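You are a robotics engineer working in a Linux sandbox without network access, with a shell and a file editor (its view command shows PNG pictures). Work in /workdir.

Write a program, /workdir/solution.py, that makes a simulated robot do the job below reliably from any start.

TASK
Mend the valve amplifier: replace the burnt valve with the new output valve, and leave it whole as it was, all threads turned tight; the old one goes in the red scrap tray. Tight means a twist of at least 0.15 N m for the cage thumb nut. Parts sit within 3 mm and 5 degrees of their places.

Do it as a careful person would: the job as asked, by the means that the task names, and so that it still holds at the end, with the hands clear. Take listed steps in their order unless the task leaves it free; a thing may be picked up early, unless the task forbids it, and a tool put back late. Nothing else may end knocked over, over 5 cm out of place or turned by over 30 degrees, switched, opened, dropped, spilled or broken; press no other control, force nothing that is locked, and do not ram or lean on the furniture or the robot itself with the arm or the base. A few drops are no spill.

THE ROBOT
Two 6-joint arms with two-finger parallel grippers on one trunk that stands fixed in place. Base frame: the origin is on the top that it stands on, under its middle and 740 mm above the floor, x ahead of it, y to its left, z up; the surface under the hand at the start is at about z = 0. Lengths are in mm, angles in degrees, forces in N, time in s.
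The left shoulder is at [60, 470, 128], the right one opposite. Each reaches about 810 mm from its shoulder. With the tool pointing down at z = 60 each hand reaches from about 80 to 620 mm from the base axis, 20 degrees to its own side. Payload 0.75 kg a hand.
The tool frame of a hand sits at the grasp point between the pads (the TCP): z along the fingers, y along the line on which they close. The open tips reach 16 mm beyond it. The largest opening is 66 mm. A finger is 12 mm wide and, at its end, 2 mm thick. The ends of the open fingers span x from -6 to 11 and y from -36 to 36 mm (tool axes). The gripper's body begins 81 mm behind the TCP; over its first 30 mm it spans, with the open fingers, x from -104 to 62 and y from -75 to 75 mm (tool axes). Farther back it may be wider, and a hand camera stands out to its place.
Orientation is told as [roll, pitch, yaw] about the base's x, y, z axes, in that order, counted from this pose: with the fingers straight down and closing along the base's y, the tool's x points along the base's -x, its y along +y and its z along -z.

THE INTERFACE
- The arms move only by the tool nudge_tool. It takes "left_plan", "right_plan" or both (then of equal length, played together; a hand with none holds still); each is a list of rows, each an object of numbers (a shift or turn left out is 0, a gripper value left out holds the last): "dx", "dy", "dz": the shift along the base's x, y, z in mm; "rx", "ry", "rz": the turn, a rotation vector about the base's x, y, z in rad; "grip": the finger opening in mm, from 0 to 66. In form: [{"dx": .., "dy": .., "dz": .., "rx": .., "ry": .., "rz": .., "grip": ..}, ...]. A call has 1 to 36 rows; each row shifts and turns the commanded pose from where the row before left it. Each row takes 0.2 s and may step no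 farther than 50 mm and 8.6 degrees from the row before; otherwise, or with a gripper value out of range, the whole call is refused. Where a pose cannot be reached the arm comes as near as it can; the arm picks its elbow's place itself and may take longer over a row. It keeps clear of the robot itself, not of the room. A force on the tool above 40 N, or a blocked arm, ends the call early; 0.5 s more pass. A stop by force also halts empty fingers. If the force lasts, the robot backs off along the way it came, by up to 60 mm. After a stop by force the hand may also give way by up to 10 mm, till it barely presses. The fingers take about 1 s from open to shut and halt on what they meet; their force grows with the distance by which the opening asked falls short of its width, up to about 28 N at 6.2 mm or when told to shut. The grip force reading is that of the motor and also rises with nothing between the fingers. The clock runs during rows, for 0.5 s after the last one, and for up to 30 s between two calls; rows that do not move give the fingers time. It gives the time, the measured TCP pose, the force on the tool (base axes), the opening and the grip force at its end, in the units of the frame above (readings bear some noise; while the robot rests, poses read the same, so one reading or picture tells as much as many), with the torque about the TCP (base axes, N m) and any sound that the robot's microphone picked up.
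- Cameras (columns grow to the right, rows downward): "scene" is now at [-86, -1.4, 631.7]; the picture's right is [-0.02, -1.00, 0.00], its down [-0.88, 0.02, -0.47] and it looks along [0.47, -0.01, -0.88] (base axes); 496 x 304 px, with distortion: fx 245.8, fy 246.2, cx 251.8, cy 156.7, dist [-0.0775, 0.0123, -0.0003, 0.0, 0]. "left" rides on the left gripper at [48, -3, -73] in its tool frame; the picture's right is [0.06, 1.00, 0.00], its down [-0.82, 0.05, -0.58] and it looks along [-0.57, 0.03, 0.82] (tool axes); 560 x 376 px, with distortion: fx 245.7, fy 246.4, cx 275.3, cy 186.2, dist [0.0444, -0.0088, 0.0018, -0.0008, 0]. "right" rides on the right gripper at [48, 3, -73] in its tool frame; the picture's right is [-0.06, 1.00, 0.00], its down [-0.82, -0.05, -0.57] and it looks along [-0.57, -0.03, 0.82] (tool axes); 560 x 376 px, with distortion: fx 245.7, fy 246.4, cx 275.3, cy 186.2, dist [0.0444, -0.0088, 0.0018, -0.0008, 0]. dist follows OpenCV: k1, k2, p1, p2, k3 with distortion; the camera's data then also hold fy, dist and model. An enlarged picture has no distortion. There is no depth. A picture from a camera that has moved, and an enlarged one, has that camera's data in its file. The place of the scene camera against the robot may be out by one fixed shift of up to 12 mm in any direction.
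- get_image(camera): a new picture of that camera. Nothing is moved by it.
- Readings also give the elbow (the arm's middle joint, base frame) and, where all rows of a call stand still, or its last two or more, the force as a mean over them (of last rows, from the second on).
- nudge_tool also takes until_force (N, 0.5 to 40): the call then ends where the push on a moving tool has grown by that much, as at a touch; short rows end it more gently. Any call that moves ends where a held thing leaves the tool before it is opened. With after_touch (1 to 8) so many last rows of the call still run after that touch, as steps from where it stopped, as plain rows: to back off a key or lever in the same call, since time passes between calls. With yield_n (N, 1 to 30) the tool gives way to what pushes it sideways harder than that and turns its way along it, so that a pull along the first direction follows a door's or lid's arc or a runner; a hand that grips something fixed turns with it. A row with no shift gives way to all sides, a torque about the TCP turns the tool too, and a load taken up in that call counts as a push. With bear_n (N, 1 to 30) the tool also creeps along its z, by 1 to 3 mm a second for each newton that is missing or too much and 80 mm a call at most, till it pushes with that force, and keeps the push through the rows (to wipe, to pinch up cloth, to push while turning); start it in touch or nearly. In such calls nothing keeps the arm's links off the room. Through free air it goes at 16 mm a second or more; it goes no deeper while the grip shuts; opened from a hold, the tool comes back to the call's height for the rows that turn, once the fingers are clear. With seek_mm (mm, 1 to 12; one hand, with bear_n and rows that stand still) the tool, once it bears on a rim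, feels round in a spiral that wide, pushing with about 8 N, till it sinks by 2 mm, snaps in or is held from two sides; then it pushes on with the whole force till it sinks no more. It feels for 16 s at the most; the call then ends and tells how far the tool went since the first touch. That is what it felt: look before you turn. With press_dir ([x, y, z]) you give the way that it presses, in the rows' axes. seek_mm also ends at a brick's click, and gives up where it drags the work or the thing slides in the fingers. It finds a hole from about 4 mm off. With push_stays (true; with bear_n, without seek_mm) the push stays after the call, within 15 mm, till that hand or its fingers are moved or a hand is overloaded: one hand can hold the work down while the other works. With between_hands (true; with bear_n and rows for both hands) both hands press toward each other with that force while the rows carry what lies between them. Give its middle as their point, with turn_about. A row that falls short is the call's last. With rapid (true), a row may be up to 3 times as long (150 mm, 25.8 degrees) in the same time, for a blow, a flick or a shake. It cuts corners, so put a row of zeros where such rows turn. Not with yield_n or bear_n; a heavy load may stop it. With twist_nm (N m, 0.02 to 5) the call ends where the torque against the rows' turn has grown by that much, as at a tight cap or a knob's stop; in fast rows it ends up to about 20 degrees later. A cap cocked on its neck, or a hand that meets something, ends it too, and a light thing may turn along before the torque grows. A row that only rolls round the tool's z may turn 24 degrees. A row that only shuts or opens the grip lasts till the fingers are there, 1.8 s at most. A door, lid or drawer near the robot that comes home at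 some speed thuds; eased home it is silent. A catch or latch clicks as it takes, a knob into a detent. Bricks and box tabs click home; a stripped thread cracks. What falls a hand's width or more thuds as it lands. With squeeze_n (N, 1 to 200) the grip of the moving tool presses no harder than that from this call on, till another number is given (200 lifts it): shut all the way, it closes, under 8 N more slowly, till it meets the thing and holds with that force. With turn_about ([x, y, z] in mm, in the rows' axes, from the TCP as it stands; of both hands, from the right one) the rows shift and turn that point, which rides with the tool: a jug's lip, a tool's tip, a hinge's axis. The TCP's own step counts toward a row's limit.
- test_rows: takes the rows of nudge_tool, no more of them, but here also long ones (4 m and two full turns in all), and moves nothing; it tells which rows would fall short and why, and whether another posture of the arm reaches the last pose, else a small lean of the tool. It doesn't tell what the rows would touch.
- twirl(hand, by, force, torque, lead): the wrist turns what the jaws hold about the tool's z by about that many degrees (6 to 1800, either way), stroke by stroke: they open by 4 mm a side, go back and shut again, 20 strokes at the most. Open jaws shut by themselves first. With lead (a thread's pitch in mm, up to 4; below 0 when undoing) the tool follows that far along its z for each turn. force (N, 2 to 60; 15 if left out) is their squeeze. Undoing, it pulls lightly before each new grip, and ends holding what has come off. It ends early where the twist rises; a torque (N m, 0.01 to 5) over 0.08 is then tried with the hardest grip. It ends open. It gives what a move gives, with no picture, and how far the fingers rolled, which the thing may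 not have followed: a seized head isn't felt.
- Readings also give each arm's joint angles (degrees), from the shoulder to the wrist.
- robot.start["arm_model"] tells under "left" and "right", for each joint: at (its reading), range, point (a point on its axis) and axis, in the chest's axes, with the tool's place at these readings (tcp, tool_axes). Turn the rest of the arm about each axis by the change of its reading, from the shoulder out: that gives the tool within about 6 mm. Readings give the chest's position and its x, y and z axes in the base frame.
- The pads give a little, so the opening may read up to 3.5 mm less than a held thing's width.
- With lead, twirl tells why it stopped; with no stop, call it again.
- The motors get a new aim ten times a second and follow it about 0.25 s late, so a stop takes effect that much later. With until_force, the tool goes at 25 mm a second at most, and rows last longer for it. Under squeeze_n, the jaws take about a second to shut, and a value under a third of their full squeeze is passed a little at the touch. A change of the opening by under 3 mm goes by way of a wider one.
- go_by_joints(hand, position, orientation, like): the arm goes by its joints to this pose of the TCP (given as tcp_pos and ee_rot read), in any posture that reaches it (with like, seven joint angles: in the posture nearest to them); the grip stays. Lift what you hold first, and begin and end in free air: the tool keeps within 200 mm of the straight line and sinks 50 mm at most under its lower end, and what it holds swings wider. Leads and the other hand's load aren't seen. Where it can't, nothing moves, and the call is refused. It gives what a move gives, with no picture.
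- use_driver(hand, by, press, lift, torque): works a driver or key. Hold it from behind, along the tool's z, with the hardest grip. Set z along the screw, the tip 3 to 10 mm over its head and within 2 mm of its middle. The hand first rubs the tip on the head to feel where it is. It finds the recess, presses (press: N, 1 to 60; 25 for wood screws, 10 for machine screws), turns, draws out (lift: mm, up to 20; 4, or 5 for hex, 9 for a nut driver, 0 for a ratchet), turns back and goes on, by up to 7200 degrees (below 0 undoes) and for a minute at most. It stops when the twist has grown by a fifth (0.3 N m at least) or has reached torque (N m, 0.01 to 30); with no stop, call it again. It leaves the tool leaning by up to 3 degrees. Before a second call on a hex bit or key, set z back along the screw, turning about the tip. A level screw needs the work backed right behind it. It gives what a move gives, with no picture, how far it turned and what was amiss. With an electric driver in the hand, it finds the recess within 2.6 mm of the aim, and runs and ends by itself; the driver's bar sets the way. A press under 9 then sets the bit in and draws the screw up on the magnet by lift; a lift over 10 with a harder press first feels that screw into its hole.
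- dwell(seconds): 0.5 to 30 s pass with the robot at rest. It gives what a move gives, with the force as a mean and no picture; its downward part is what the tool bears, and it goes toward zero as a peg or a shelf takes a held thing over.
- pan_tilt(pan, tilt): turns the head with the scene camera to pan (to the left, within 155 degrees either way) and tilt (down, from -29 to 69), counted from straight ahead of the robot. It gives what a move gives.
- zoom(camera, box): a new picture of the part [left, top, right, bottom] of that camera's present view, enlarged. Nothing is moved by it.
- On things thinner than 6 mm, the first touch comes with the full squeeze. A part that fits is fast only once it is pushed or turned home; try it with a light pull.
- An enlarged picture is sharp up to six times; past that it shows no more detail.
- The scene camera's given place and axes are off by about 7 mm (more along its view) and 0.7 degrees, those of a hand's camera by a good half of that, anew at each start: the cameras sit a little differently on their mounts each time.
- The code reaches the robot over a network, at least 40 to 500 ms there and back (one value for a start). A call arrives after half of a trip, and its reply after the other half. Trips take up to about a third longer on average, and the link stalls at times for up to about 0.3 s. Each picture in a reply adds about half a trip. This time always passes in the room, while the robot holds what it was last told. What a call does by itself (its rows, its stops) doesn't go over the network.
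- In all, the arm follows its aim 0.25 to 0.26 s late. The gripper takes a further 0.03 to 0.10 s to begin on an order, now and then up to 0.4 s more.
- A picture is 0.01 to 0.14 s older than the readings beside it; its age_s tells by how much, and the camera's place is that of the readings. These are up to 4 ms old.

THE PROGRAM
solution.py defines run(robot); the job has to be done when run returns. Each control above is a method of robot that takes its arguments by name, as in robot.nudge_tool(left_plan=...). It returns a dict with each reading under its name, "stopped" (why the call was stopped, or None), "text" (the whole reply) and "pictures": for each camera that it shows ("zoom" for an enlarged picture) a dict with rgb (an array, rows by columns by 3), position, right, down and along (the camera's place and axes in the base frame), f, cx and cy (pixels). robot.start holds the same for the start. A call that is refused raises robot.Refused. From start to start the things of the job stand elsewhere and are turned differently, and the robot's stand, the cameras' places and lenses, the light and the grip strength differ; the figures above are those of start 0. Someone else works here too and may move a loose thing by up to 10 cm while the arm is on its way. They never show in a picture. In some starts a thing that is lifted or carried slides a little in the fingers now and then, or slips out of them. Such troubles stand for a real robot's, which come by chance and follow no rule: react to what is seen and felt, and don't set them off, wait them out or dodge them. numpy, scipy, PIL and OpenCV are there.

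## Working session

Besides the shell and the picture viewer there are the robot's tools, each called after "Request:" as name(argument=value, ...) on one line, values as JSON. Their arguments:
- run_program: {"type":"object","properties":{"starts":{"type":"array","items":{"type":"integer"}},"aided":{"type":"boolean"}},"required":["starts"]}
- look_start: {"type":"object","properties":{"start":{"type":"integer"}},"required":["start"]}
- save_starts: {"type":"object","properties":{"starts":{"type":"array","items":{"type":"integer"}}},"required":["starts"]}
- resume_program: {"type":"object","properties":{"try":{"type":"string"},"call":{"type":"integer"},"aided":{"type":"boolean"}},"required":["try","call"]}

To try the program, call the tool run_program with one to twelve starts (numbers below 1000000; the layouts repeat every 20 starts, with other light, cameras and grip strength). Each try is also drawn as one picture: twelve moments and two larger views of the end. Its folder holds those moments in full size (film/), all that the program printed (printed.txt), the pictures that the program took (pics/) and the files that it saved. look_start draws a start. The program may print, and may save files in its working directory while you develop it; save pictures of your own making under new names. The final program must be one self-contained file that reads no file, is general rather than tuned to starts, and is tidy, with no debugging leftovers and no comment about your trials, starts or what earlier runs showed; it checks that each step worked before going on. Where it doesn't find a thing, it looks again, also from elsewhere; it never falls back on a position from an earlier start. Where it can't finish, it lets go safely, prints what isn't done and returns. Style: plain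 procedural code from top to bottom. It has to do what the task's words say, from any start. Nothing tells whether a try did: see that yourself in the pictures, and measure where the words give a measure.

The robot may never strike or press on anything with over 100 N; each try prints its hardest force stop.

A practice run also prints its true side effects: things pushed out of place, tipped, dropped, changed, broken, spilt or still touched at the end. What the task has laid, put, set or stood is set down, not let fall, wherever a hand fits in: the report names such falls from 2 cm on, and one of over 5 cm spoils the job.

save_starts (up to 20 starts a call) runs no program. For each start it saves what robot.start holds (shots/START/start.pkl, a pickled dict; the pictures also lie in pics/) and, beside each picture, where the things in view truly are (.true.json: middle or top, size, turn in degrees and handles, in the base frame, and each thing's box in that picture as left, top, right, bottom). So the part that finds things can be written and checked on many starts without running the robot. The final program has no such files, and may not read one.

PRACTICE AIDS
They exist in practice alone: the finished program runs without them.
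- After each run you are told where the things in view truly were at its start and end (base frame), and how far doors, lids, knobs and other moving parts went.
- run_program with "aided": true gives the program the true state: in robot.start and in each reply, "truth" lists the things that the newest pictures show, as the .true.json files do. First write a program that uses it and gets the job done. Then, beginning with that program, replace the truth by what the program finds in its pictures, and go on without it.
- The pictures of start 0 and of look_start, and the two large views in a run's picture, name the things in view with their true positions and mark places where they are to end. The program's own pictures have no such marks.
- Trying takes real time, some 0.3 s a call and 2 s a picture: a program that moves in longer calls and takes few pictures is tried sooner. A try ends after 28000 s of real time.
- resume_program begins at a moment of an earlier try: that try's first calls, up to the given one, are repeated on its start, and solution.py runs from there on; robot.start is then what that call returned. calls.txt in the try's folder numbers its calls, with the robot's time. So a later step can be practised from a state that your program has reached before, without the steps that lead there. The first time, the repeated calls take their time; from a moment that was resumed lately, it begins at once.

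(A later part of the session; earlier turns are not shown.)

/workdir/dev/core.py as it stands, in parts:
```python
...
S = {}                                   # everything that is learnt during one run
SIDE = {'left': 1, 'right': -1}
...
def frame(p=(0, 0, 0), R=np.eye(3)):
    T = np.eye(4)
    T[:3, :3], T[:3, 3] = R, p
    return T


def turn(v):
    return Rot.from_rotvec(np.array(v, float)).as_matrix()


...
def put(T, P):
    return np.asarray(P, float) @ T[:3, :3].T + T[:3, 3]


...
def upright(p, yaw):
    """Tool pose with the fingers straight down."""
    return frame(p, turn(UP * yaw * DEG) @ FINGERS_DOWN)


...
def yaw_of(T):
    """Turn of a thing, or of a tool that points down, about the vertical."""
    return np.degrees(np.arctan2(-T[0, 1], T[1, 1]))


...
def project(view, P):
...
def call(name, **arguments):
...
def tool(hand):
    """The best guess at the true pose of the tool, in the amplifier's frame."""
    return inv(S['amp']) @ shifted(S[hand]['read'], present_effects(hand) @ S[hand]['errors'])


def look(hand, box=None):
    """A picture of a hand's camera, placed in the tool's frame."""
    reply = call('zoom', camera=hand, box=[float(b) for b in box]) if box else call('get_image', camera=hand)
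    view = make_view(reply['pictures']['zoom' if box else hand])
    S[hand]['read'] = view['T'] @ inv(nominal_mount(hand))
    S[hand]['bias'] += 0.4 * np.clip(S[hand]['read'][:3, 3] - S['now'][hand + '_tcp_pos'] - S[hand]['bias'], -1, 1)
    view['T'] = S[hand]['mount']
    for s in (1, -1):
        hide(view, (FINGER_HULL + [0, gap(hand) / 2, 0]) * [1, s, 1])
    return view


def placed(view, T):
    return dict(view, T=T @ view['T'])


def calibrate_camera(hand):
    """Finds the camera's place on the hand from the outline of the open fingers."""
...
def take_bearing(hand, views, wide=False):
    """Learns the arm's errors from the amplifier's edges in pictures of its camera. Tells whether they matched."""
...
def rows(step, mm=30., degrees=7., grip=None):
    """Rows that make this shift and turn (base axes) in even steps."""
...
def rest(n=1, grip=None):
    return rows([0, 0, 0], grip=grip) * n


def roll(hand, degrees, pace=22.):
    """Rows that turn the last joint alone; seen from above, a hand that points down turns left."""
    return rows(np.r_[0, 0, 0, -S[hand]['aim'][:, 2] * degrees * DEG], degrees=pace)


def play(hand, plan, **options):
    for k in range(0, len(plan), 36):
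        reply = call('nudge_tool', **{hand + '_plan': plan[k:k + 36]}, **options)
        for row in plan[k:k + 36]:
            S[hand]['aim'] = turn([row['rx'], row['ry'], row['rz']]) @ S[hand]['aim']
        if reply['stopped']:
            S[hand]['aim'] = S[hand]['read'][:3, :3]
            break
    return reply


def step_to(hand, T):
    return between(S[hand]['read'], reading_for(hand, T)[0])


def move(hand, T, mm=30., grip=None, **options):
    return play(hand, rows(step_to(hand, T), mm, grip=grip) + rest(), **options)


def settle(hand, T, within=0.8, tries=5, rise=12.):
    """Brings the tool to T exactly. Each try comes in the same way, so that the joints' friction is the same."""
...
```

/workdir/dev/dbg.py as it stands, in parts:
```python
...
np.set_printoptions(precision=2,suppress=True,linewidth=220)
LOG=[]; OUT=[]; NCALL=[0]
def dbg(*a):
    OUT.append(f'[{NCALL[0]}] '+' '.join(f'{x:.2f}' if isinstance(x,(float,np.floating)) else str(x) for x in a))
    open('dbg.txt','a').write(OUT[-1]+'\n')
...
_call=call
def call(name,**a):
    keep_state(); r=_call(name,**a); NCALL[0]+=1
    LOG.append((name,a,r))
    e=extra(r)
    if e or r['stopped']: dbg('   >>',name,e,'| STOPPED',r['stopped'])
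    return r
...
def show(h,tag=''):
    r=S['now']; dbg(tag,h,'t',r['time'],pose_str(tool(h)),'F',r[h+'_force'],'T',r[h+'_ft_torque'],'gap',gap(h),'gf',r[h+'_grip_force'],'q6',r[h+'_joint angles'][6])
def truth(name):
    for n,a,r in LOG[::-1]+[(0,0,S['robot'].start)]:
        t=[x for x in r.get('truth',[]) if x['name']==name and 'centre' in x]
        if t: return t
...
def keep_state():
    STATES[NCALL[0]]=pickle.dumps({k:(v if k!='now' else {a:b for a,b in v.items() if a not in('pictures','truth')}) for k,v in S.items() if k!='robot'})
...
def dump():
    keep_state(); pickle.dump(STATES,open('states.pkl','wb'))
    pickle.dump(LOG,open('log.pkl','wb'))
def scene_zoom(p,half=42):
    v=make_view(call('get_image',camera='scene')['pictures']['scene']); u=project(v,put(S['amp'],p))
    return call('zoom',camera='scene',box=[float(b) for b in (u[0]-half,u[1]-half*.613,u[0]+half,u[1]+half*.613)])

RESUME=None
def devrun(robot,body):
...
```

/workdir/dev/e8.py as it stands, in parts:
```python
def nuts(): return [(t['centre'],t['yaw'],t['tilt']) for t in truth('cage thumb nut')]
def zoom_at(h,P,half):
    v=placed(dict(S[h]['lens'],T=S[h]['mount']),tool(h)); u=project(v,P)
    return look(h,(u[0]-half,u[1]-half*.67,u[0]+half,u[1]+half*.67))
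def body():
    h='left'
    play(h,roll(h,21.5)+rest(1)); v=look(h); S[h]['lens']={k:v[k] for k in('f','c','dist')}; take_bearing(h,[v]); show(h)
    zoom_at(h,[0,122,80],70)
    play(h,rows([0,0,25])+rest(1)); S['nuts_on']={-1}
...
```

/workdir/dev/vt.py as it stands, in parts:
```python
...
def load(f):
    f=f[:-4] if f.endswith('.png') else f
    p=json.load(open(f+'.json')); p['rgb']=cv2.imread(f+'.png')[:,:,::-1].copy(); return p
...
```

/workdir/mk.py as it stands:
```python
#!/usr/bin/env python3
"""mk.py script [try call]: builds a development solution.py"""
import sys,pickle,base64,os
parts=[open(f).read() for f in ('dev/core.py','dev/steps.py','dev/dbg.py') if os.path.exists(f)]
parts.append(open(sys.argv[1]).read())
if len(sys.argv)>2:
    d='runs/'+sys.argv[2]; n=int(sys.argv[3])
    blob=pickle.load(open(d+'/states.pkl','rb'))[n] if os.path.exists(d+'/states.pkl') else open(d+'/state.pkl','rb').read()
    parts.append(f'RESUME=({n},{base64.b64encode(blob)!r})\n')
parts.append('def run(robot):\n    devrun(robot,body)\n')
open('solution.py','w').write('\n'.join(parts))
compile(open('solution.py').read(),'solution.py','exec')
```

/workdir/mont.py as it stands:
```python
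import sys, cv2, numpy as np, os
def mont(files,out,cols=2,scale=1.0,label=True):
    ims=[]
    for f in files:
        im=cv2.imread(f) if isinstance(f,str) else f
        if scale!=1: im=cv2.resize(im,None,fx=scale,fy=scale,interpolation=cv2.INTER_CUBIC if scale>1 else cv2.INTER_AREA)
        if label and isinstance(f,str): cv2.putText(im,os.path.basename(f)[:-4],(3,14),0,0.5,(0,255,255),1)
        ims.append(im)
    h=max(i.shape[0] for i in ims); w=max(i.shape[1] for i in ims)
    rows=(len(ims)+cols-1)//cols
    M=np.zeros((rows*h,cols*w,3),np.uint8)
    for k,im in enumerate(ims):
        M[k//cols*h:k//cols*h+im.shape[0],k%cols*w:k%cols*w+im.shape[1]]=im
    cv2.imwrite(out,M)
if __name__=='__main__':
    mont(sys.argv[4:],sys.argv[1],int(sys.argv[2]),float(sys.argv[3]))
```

```bash
cd /workdir; cat runs/012_start0/dbg.txt | cut -c1-170; ls runs/012_start0/pics/*zoom.png
```

```text
[50] bearing left score 0.52 n 146 x [ 0.13 -0.01 -0.08] [-0.03 -0.03 -0.01]
[50]  left t 207.00 [  0.54 125.64  86.23] tilt [0.92 0.3 ] yaw -90.6 F [-0.7, 0.9, -0.5] T [-0.07, -0.08, -0.1] gap 29.90 gf 0.10 q6 -36.40
[57] [ 0.19  0.45 -0.48  0.    0.    0.  ]
[58] bearing left score 0.72 n 172 x [0.29 0.19 0.11] [-0.04 -0.02 -0.01]
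[58]  left t 222.30 [ -0.65 121.32 113.18] tilt [-0.05 -0.13] yaw -90.1 F [-0.1, -0.9, 3.7] T [0.11, 0.03, 0.01] gap 29.90 gf 0.20 q6 -35.60
[60]  left t 225.90 [ -0.79 121.49  87.32] tilt [-0.1  -0.11] yaw -90.0 F [1.3, -1.6, 3.3] T [0.08, 0.09, -0.01] gap 29.90 gf 0.10 q6 -35.60
[61]  left t 227.40 [ -0.48 121.57  87.03] tilt [-0.1  -0.01] yaw -90.0 F [-0.7, -0.2, 4.2] T [0.05, 0.05, 0.07] gap 22.10 gf 28.60 q6 -35.70
[61] [([252.0, 172.0, 74.0], -110.0, 0), ([252.0, -72.0, 68.0], -90.0, 0)]
[63] pull left t 230.00 [ -2.91 125.77  90.36] tilt [1.24 0.92] yaw -90.1 F [-1.2, 1.0, -4.6] T [-0.1, 0.01, -0.02] gap 22.10 gf 27.70 q6 -35.80
[63] [([249.0, 176.0, 77.0], -110.0, 1), ([252.0, -72.0, 68.0], -90.0, 0)]
[64] pull left t 232.40 [ -3.05 125.72 106.33] tilt [1.41 1.08] yaw -90.1 F [0.1, 0.6, -4.1] T [-0.07, -0.04, 0.0] gap 22.10 gf 28.50 q6 -35.80
[64] [([249.0, 176.0, 93.0], -110.0, 2), ([252.0, -72.0, 68.0], -90.0, 0)]
[65] bearing left score 0.68 n 140 x [-0.05  0.17 -0.08] [-0.04 -0.   -0.01]
[72] [-0.28  0.25  0.3   0.    0.   -0.  ]
[73] bearing left score 0.68 n 140 x [0.03 0.06 0.06] [-0.02 -0.03  0.01]
[73]  left t 242.90 [  0.01 121.91 104.3 ] tilt [-0.02 -0.07] yaw -90.0 F [1.0, -1.8, 2.5] T [0.06, -0.01, 0.03] gap 22.10 gf 28.60 q6 -35.60
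[73] [([252.0, 172.0, 91.0], -110.0, 0), ([252.0, -72.0, 68.0], -90.0, 0)]
[74]  left t 245.10 [ -0.14 122.09 102.91] tilt [-0.09 -0.02] yaw -89.9 F [0.4, -1.3, 1.4] T [0.08, 0.0, 0.02] gap 22.10 gf 28.60 q6 -35.60
[74] [([252.0, 173.0, 89.0], -110.0, 0), ([252.0, -72.0, 68.0], -90.0, 0)]
[75]  left t 246.50 [ -0.52 122.26 100.62] tilt [-0.09 -0.03] yaw -90.0 F [0.5, -1.2, 2.4] T [0.09, 0.03, 0.0] gap 22.10 gf 28.50 q6 -35.60
[75] [([252.0, 173.0, 87.0], -110.0, 0), ([252.0, -72.0, 68.0], -90.0, 0)]
[76]  left t 248.10 [  0.08 121.88  98.69] tilt [ 0.02 -0.03] yaw -90.0 F [-0.4, 0.1, 1.5] T [0.12, 0.01, -0.02] gap 22.10 gf 28.90 q6 -35.60
[76] [([252.0, 172.0, 85.0], -110.0, 0), ([252.0, -72.0, 68.0], -90.0, 0)]
[77]  left t 249.70 [ -0.4  121.94  96.91] tilt [-0.08 -0.03] yaw -89.9 F [1.1, -0.4, 3.2] T [0.09, 0.02, -0.03] gap 22.10 gf 27.80 q6 -35.60
[77] [([252.0, 173.0, 83.0], -110.0, 0), ([252.0, -72.0, 68.0], -90.0, 0)]
[78]  left t 251.30 [ -0.28 122.16  94.38] tilt [ 0.03 -0.05] yaw -89.9 F [0.6, -1.6, 3.3] T [0.09, 0.03, -0.06] gap 22.10 gf 27.40 q6 -35.60
[78] [([252.0, 173.0, 81.0], -110.0, 0), ([252.0, -72.0, 68.0], -90.0, 0)]
[79]  left t 252.80 [ -0.18 122.21  93.07] tilt [-0.06 -0.06] yaw -89.9 F [0.2, -1.6, 2.1] T [0.07, 0.07, 0.02] gap 22.10 gf 27.60 q6 -35.60
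[79] [([252.0, 173.0, 79.0], -110.0, 0), ([252.0, -72.0, 68.0], -90.0, 0)]
[80]  left t 254.40 [ -0.37 122.08  90.77] tilt [-0.06 -0.06] yaw -89.9 F [0.0, -1.4, 2.6] T [0.09, 0.06, 0.02] gap 22.10 gf 27.90 q6 -35.60
[80] [([252.0, 173.0, 77.0], -110.0, 0), ([252.0, -72.0, 68.0], -90.0, 0)]
[81]  left t 255.90 [  0.04 122.11  89.05] tilt [-0.16 -0.07] yaw -90.0 F [1.0, -1.0, 2.5] T [0.07, 0.01, -0.01] gap 22.10 gf 28.20 q6 -35.60
[81] [([252.0, 172.0, 75.0], -109.0, 1), ([252.0, -72.0, 68.0], -90.0, 0)]
[82]  left t 257.40 [  0.21 121.42  87.56] tilt [-0.25 -0.07] yaw -89.9 F [0.0, -1.2, 6.4] T [0.14, 0.13, -0.02] gap 22.10 gf 27.90 q6 -35.60
[82] [([252.0, 172.0, 74.0], -109.0, 0), ([252.0, -72.0, 68.0], -90.0, 0)]
[83]  left t 258.90 [  0.21 121.42  87.56] tilt [-0.25 -0.07] yaw -89.8 F [0.8, -0.5, 10.1] T [0.13, 0.33, -0.03] gap 22.10 gf 28.20 q6 -35.60
[83] [([252.0, 172.0, 74.0], -109.0, 0), ([252.0, -72.0, 68.0], -90.0, 0)]
[84]  left t 260.40 [  0.17 121.39  87.56] tilt [-0.26 -0.06] yaw -89.8 F [-0.1, 0.4, 12.7] T [0.16, 0.36, -0.05] gap 22.10 gf 27.60 q6 -35.60
[84] [([252.0, 172.0, 74.0], -108.0, 0), ([252.0, -72.0, 68.0], -90.0, 0)]
[85]  left t 261.90 [  0.19 121.41  87.56] tilt [-0.36 -0.16] yaw -89.9 F [-0.1, 1.9, 15.4] T [0.16, 0.33, -0.05] gap 22.10 gf 28.40 q6 -35.60
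[85] [([252.0, 172.0, 73.0], -108.0, 0), ([252.0, -72.0, 68.0], -90.0, 0)]
[86]  left t 263.20 [  0.32 121.53  87.4 ] tilt [-0.66 -0.31] yaw -111.8 F [-2.2, 0.7, 15.0] T [0.23, 0.26, 0.11] gap 22.10 gf 28.20 q6 -57.60
[86] [([252.0, 172.0, 73.0], -130.0, 0), ([252.0, -72.0, 68.0], -90.0, 0)]
[87]  left t 265.10 [ -0.84 122.62  79.14] tilt [-0.01  0.13] yaw -68.3 F [0.5, 0.4, 1.2] T [-0.05, 0.0, -0.07] gap 30.60 gf 0.00 q6 -14.00
[87] [([252.0, 172.0, 73.0], -130.0, 0), ([252.0, -72.0, 68.0], -90.0, 0)]
[88]  left t 273.20 [ -0.39 123.93  78.41] tilt [0.26 0.33] yaw -67.8 F [-0.5, 2.4, 0.7] T [-0.1, -0.02, -0.07] gap 29.40 gf 0.00 q6 -13.70
[88] 0 [([252.0, 172.0, 73.0], 103.0, 0), ([252.0, -72.0, 68.0], -90.0, 0)]
[89]  left t 280.90 [ -0.22 123.24  77.52] tilt [0.09 0.15] yaw -68.1 F [-0.8, -0.1, 0.5] T [-0.05, -0.08, -0.08] gap 29.60 gf 0.00 q6 -14.00
[89] 1 [([252.0, 172.0, 73.0], -23.0, 0), ([252.0, -72.0, 68.0], -90.0, 0)]
[90]  left t 289.20 [ -0.26 124.19  77.42] tilt [0.38 0.26] yaw -68.1 F [0.8, 0.2, 0.4] T [0.01, -0.03, -0.1] gap 30.50 gf 0.00 q6 -14.00
[90] 2 [([252.0, 172.0, 72.0], -151.0, 0), ([252.0, -72.0, 68.0], -90.0, 0)]
runs/012_start0/pics/074_zoom.png
runs/012_start0/pics/084_zoom.png
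runs/012_start0/pics/087_zoom.png
runs/012_start0/pics/091_zoom.png
runs/012_start0/pics/092_zoom.png
runs/012_start0/pics/094_zoom.png
runs/012_start0/pics/121_zoom.png
```

```bash
cd /workdir; python3 mont.py pics/m.png 3 1 runs/012_start0/pics/{074,084,091,092,094}_zoom.png runs/012_start0/pics/090_left.png
```

```text
(no output)
```

View /workdir/pics/m.png

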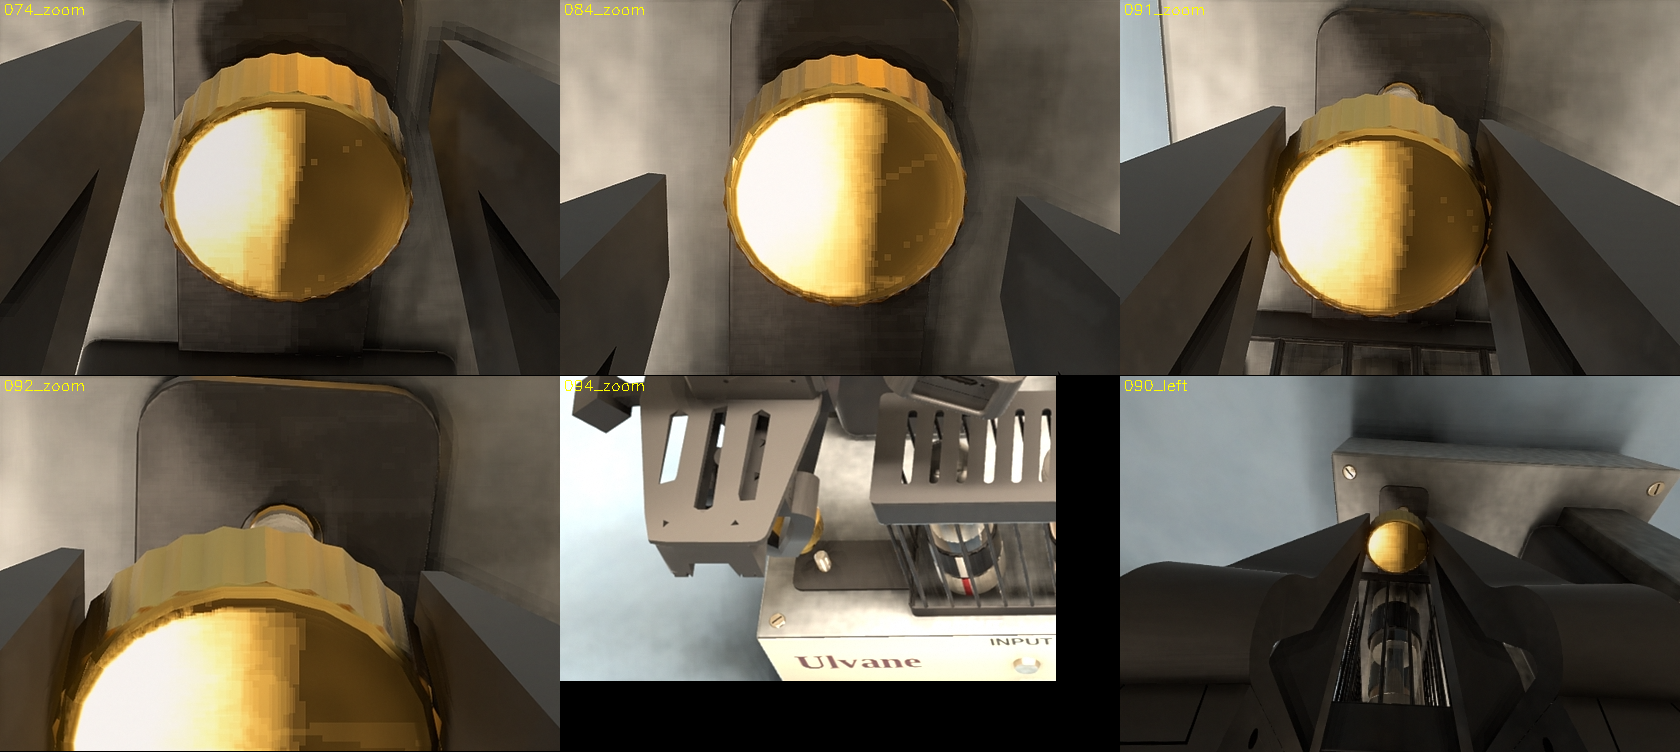

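```bash
cd /workdir; ls shots/0/pics; python3 - <<'E'
import pickle,cv2,numpy as np
from mont import mont
ims=[]
for k in range(20):
    s=pickle.load(open(f'shots/{k}/start.pkl','rb')); im=np.ascontiguousarray(s['pictures']['scene']['rgb'][:,:,::-1])
    cv2.putText(im,str(k),(3,24),0,0.9,(0,255,255),2); ims.append(im)
mont(ims,'pics/m.png',4,0.95)
E
```

```text
000_left.json
000_left.png
000_left.true.json
000_right.json
000_right.png
000_right.true.json
000_scene.json
000_scene.png
000_scene.true.json
```

View /workdir/pics/m.png

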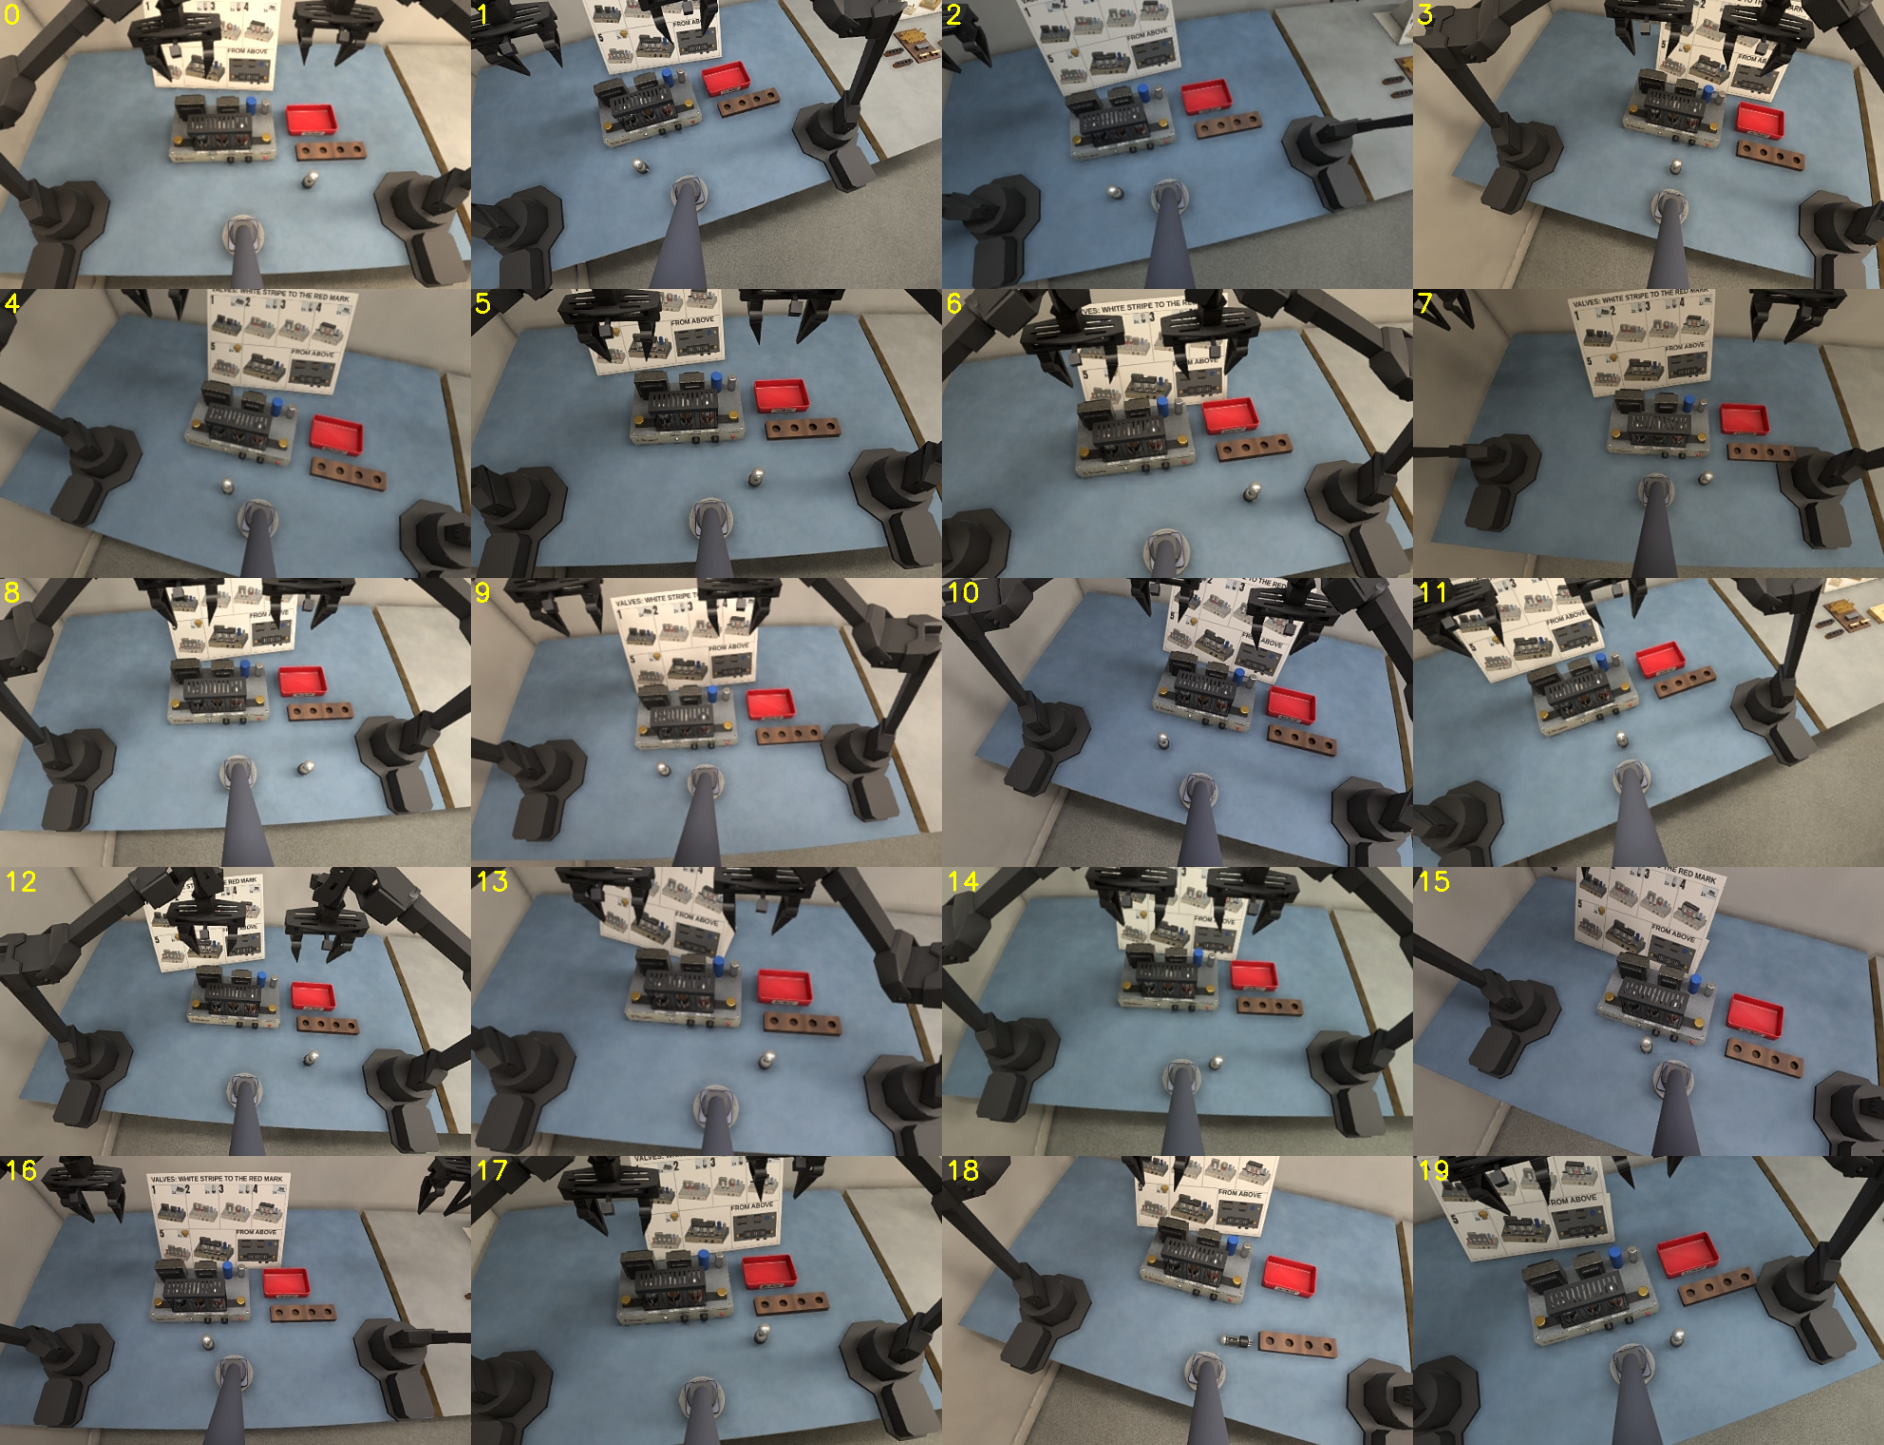

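```bash
cd /workdir; python3 - <<'E'
s=open('dev/core.py').read()
old=s[s.index('def play(hand'):s.index('def step_to(')]
new='''def play_both(plans, **options):
    """Plays the rows of one hand or of both."""
    n = max(map(len, plans.values()))
    for k in range(0, n, 36):
        parts = {hand: (plan + rest(n - len(plan)))[k:k + 36] for hand, plan in plans.items()}
        reply = call('nudge_tool', **{hand + '_plan': part for hand, part in parts.items()}, **options)
        for hand, part in parts.items():
            for row in part:
                S[hand]['aim'] = turn([row['rx'], row['ry'], row['rz']]) @ S[hand]['aim']
            if reply['stopped']:
                S[hand]['aim'] = S[hand]['read'][:3, :3]
        if reply['stopped']:
            break
    return reply


def play(hand, plan, **options):
    return play_both({hand: plan}, **options)


'''
s=s.replace(old,new)
s=s.replace("""    view['T'] = S[hand]['mount']
""","""    view['T'] = S[hand]['mount']
    if not box:
        S[hand]['lens'] = {key: view[key] for key in ('f', 'c', 'dist')}
""")
open('dev/core.py','w').write(s)
s=open('dev/dbg.py').read()
s=s.replace("RESUME=None",'''def zoom_at(h,P,half):
    v=placed(dict(S[h]['lens'],T=S[h]['mount']),tool(h)); u=project(v,P)
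    return look(h,(u[0]-half,u[1]-half*.67,u[0]+half,u[1]+half*.67))
def tr(name): 
    t=truth(name) or []
    return [(x['centre'],x['yaw'],x['tilt']) for x in t]
RESUME=None''')
s=s.replace("    keep_state(); r=_call(name,**a); NCALL[0]+=1\n    LOG.append((name,a,r))","    keep_state(); r=_call(name,**a); NCALL[0]+=1\n    LOG.append((name,a,r))\n    if r['pictures']: POSES[NCALL[0]]={h:tool(h) for h in SIDE}")
s=s.replace("LOG=[]; OUT=[]","POSES={}; LOG=[]; OUT=[]").replace("    pickle.dump(LOG,open('log.pkl','wb'))","    pickle.dump(LOG,open('log.pkl','wb')); pickle.dump(POSES,open('poses.pkl','wb'))")
open('dev/dbg.py','w').write(s)
E
cat > dev/e9.py <<'E'
def go(h,T,grip=None,bear=True):
    move(h,T,grip=grip)
    if bear: take_bearing(h,[look(h)])
    show(h)
def body():
    c=np.array(truth('burnt valve')[0]['centre'])*[1,1,0]; S['amp']=frame(c+[4,-5,0]); S['c']=c
    call('pan_tilt',pan=0,tilt=62)
    play_both({h:rows(step_to(h,upright([20,300*s,290],-60*s)))+rest() for h,s in SIDE.items()})
    scene_zoom([40,0,70],80); scene_zoom([-117,-231,43]); scene_zoom([93,-275,20],50)
    for h,s in SIDE.items():
        calibrate_camera(h)
        move(h,upright([20,140*s,250],-90*s)); take_bearing(h,[look(h)],True); show(h)
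        go(h,upright([0,122*s,180],-90*s),30)
        G=upright([0,122*s,112],-90*s)
        go(h,G)
        dbg(settle(h,G)); take_bearing(h,[look(h)]); show(h)
        play(h,rows([0,0,-27],6)+rest(2)); show(h)
    h='left'
    play(h,rest(1,0)+rest(1)); show(h)
    for i in range(5):
        play(h,roll(h,-2)+rest(2)); show(h,'tighten'); dbg(tr('cage thumb nut'))
    play(h,roll(h,-12)+rest(2)); show(h,'tighten'); dbg(tr('cage thumb nut'))
    play_both({'left':rest(1,30),'right':rest(1)+roll('right',-22)})
    for i in range(16):
        plans={}
        for h,s in SIDE.items():
            G=upright([0,122.5*s,83+i*0.36],yaw_of(tool(h)))
            plans[h]=rows(step_to(h,G)*0.4)+(rest(1,0)+roll(h,44)+rest(1)+rest(1,29)+roll(h,-44)+rest(1))*3
        play_both(plans); show('left'); show('right'); dbg(i,tr('cage thumb nut'))
        if i==4:
            for h in SIDE: take_bearing(h,[look(h)])
    todo=set(SIDE)
    for i in range(8):
        play_both({h:rest(1,0)+roll(h,44)+rest(1) for h in todo}); z={h:tool(h)[2,3] for h in todo}
        play_both({h:rows([0,0,12],4)+rest(2) for h in todo})
        for h in list(todo):
            show(h,'pull')
            if tool(h)[2,3]>z[h]+2: todo.discard(h)
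        dbg(tr('cage thumb nut'))
        if not todo: break
        play_both({h:rows([0,0,-12],4)+rest(1,29)+roll(h,-44)+rest(1) for h in todo})
    S['nuts_on']=set()
    for h,s in SIDE.items():
        go(h,upright([0,126*s,125],-90*s)); zoom_at(h,put(tool(h),[0,0,8]),60)
        P=np.array([-10,205,0.] if s>0 else [-95,-130,0.])
        go(h,upright(P+[0,0,125],-90*s)); go(h,upright(P+[0,0,45],-90*s))
        r=play(h,rows([0,0,-30],3),until_force=6); show(h,'touch'); dbg(tr('cage thumb nut'))
        play(h,rest(1,40)+rest(1)); show(h,'open'); play(h,rows([0,0,50],10)+rest()); take_bearing(h,[look(h)]); zoom_at(h,P+[0,0,15],60); dbg(tr('cage thumb nut'))
        go(h,upright(P+[0,0,190],-90*s),66)
    go('right',upright([0,-300,250],90)); scene_zoom([-10,205,10]); scene_zoom([-95,-130,10])
    h='left'
    go(h,upright([0,100,220],-90)); G=upright([0,0,185],-90); go(h,G); settle(h,G); take_bearing(h,[look(h)]); show(h)
    play(h,rows([0,0,-38],6)+rest(2)); take_bearing(h,[look(h)]); show(h)
    play(h,rest(1,0)+rest(1)); show(h,'shut'); dbg(tr('valve cage')); look(h)
    for dz in (8,4,4,6,10,20,30,30):
        play(h,rows([0,0,dz],6)+rest(1)); show(h,'lift'); dbg(tr('valve cage'))
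        if dz in(10,30): look(h)
    scene_zoom([0,0,150],80)
    S['cage_on']=False
    P=np.array([90,330,0.])
    move(h,upright(P+[0,0,250],-90),20); show(h); dbg(tr('valve cage'))
    move(h,upright(P+[0,0,110],-90),20); show(h); dbg(tr('valve cage')); look(h)
    r=play(h,rows([0,0,-40],3),until_force=8); show(h,'touch'); dbg(tr('valve cage'))
    play(h,rest(1,66)+rest(1)); show(h,'open'); play(h,rows([0,0,45],10)+rest()); look(h); dbg(tr('valve cage'))
    play(h,rows([0,0,80],20)+rest()); look(h)
    scene_zoom([0,0,80],42); scene_zoom([40,0,70],80); scene_zoom(P+[0,0,50],80)
E
./mk.py dev/e9.py
```

```text
(no output)
```

Request:
run_program(starts=[0], aided=true)

```text
start 0: the program ran to its end; ended at 317 s after 145 calls; force stops 0; side effects: none; picture: runs/013_start0/film.png
truly, at the start (base frame, mm): valve cage middle [252.0, 50.0, 104.0], turned -90.0 degrees; output valve middle [252.0, 104.0, 100.0], turned -90.0 degrees; output valve middle [135.0, -181.0, 43.0], turned 143.0 degrees; rectifier valve middle [252.0, -4.0, 100.0], turned -90.0 degrees; cage thumb nut middle [252.0, 172.0, 68.0], turned -90.0 degrees; cage thumb nut middle [252.0, -72.0, 68.0], turned -90.0 degrees; burnt valve middle [252.0, 50.0, 100.0], turned -90.0 degrees; red scrap tray top [345.0, -225.0, 4.0], turned -90.0 degrees; amplifier chassis middle [293.0, 50.0, 62.0], turned -90.0 degrees; scrap tray middle [345.0, -225.0, 17.0], turned -90.0 degrees; valve holder middle [235.0, -270.0, 10.0], turned 0.0 degrees; leaflet middle [595.0, 81.0, 133.0], turned -95.0 degrees
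truly, at the end (base frame, mm): valve cage middle [338.0, 382.0, 48.0], turned -90.0 degrees; output valve middle [252.0, 104.0, 100.0], turned -90.0 degrees; output valve middle [135.0, -181.0, 43.0], turned 143.0 degrees; rectifier valve middle [252.0, -4.0, 100.0], turned -90.0 degrees; cage thumb nut middle [243.0, 256.0, 10.0], turned -82.0 degrees; cage thumb nut middle [92.0, -56.0, 10.0], turned -72.0 degrees; burnt valve middle [252.0, 50.0, 100.0], turned -90.0 degrees; red scrap tray top [345.0, -225.0, 4.0], turned -90.0 degrees; valve holder middle [235.0, -270.0, 10.0], turned 0.0 degrees; scrap tray middle [345.0, -225.0, 17.0], turned -90.0 degrees; amplifier chassis middle [293.0, 50.0, 62.0], turned -90.0 degrees; leaflet middle [595.0, 81.0, 133.0], turned -95.0 degrees
```

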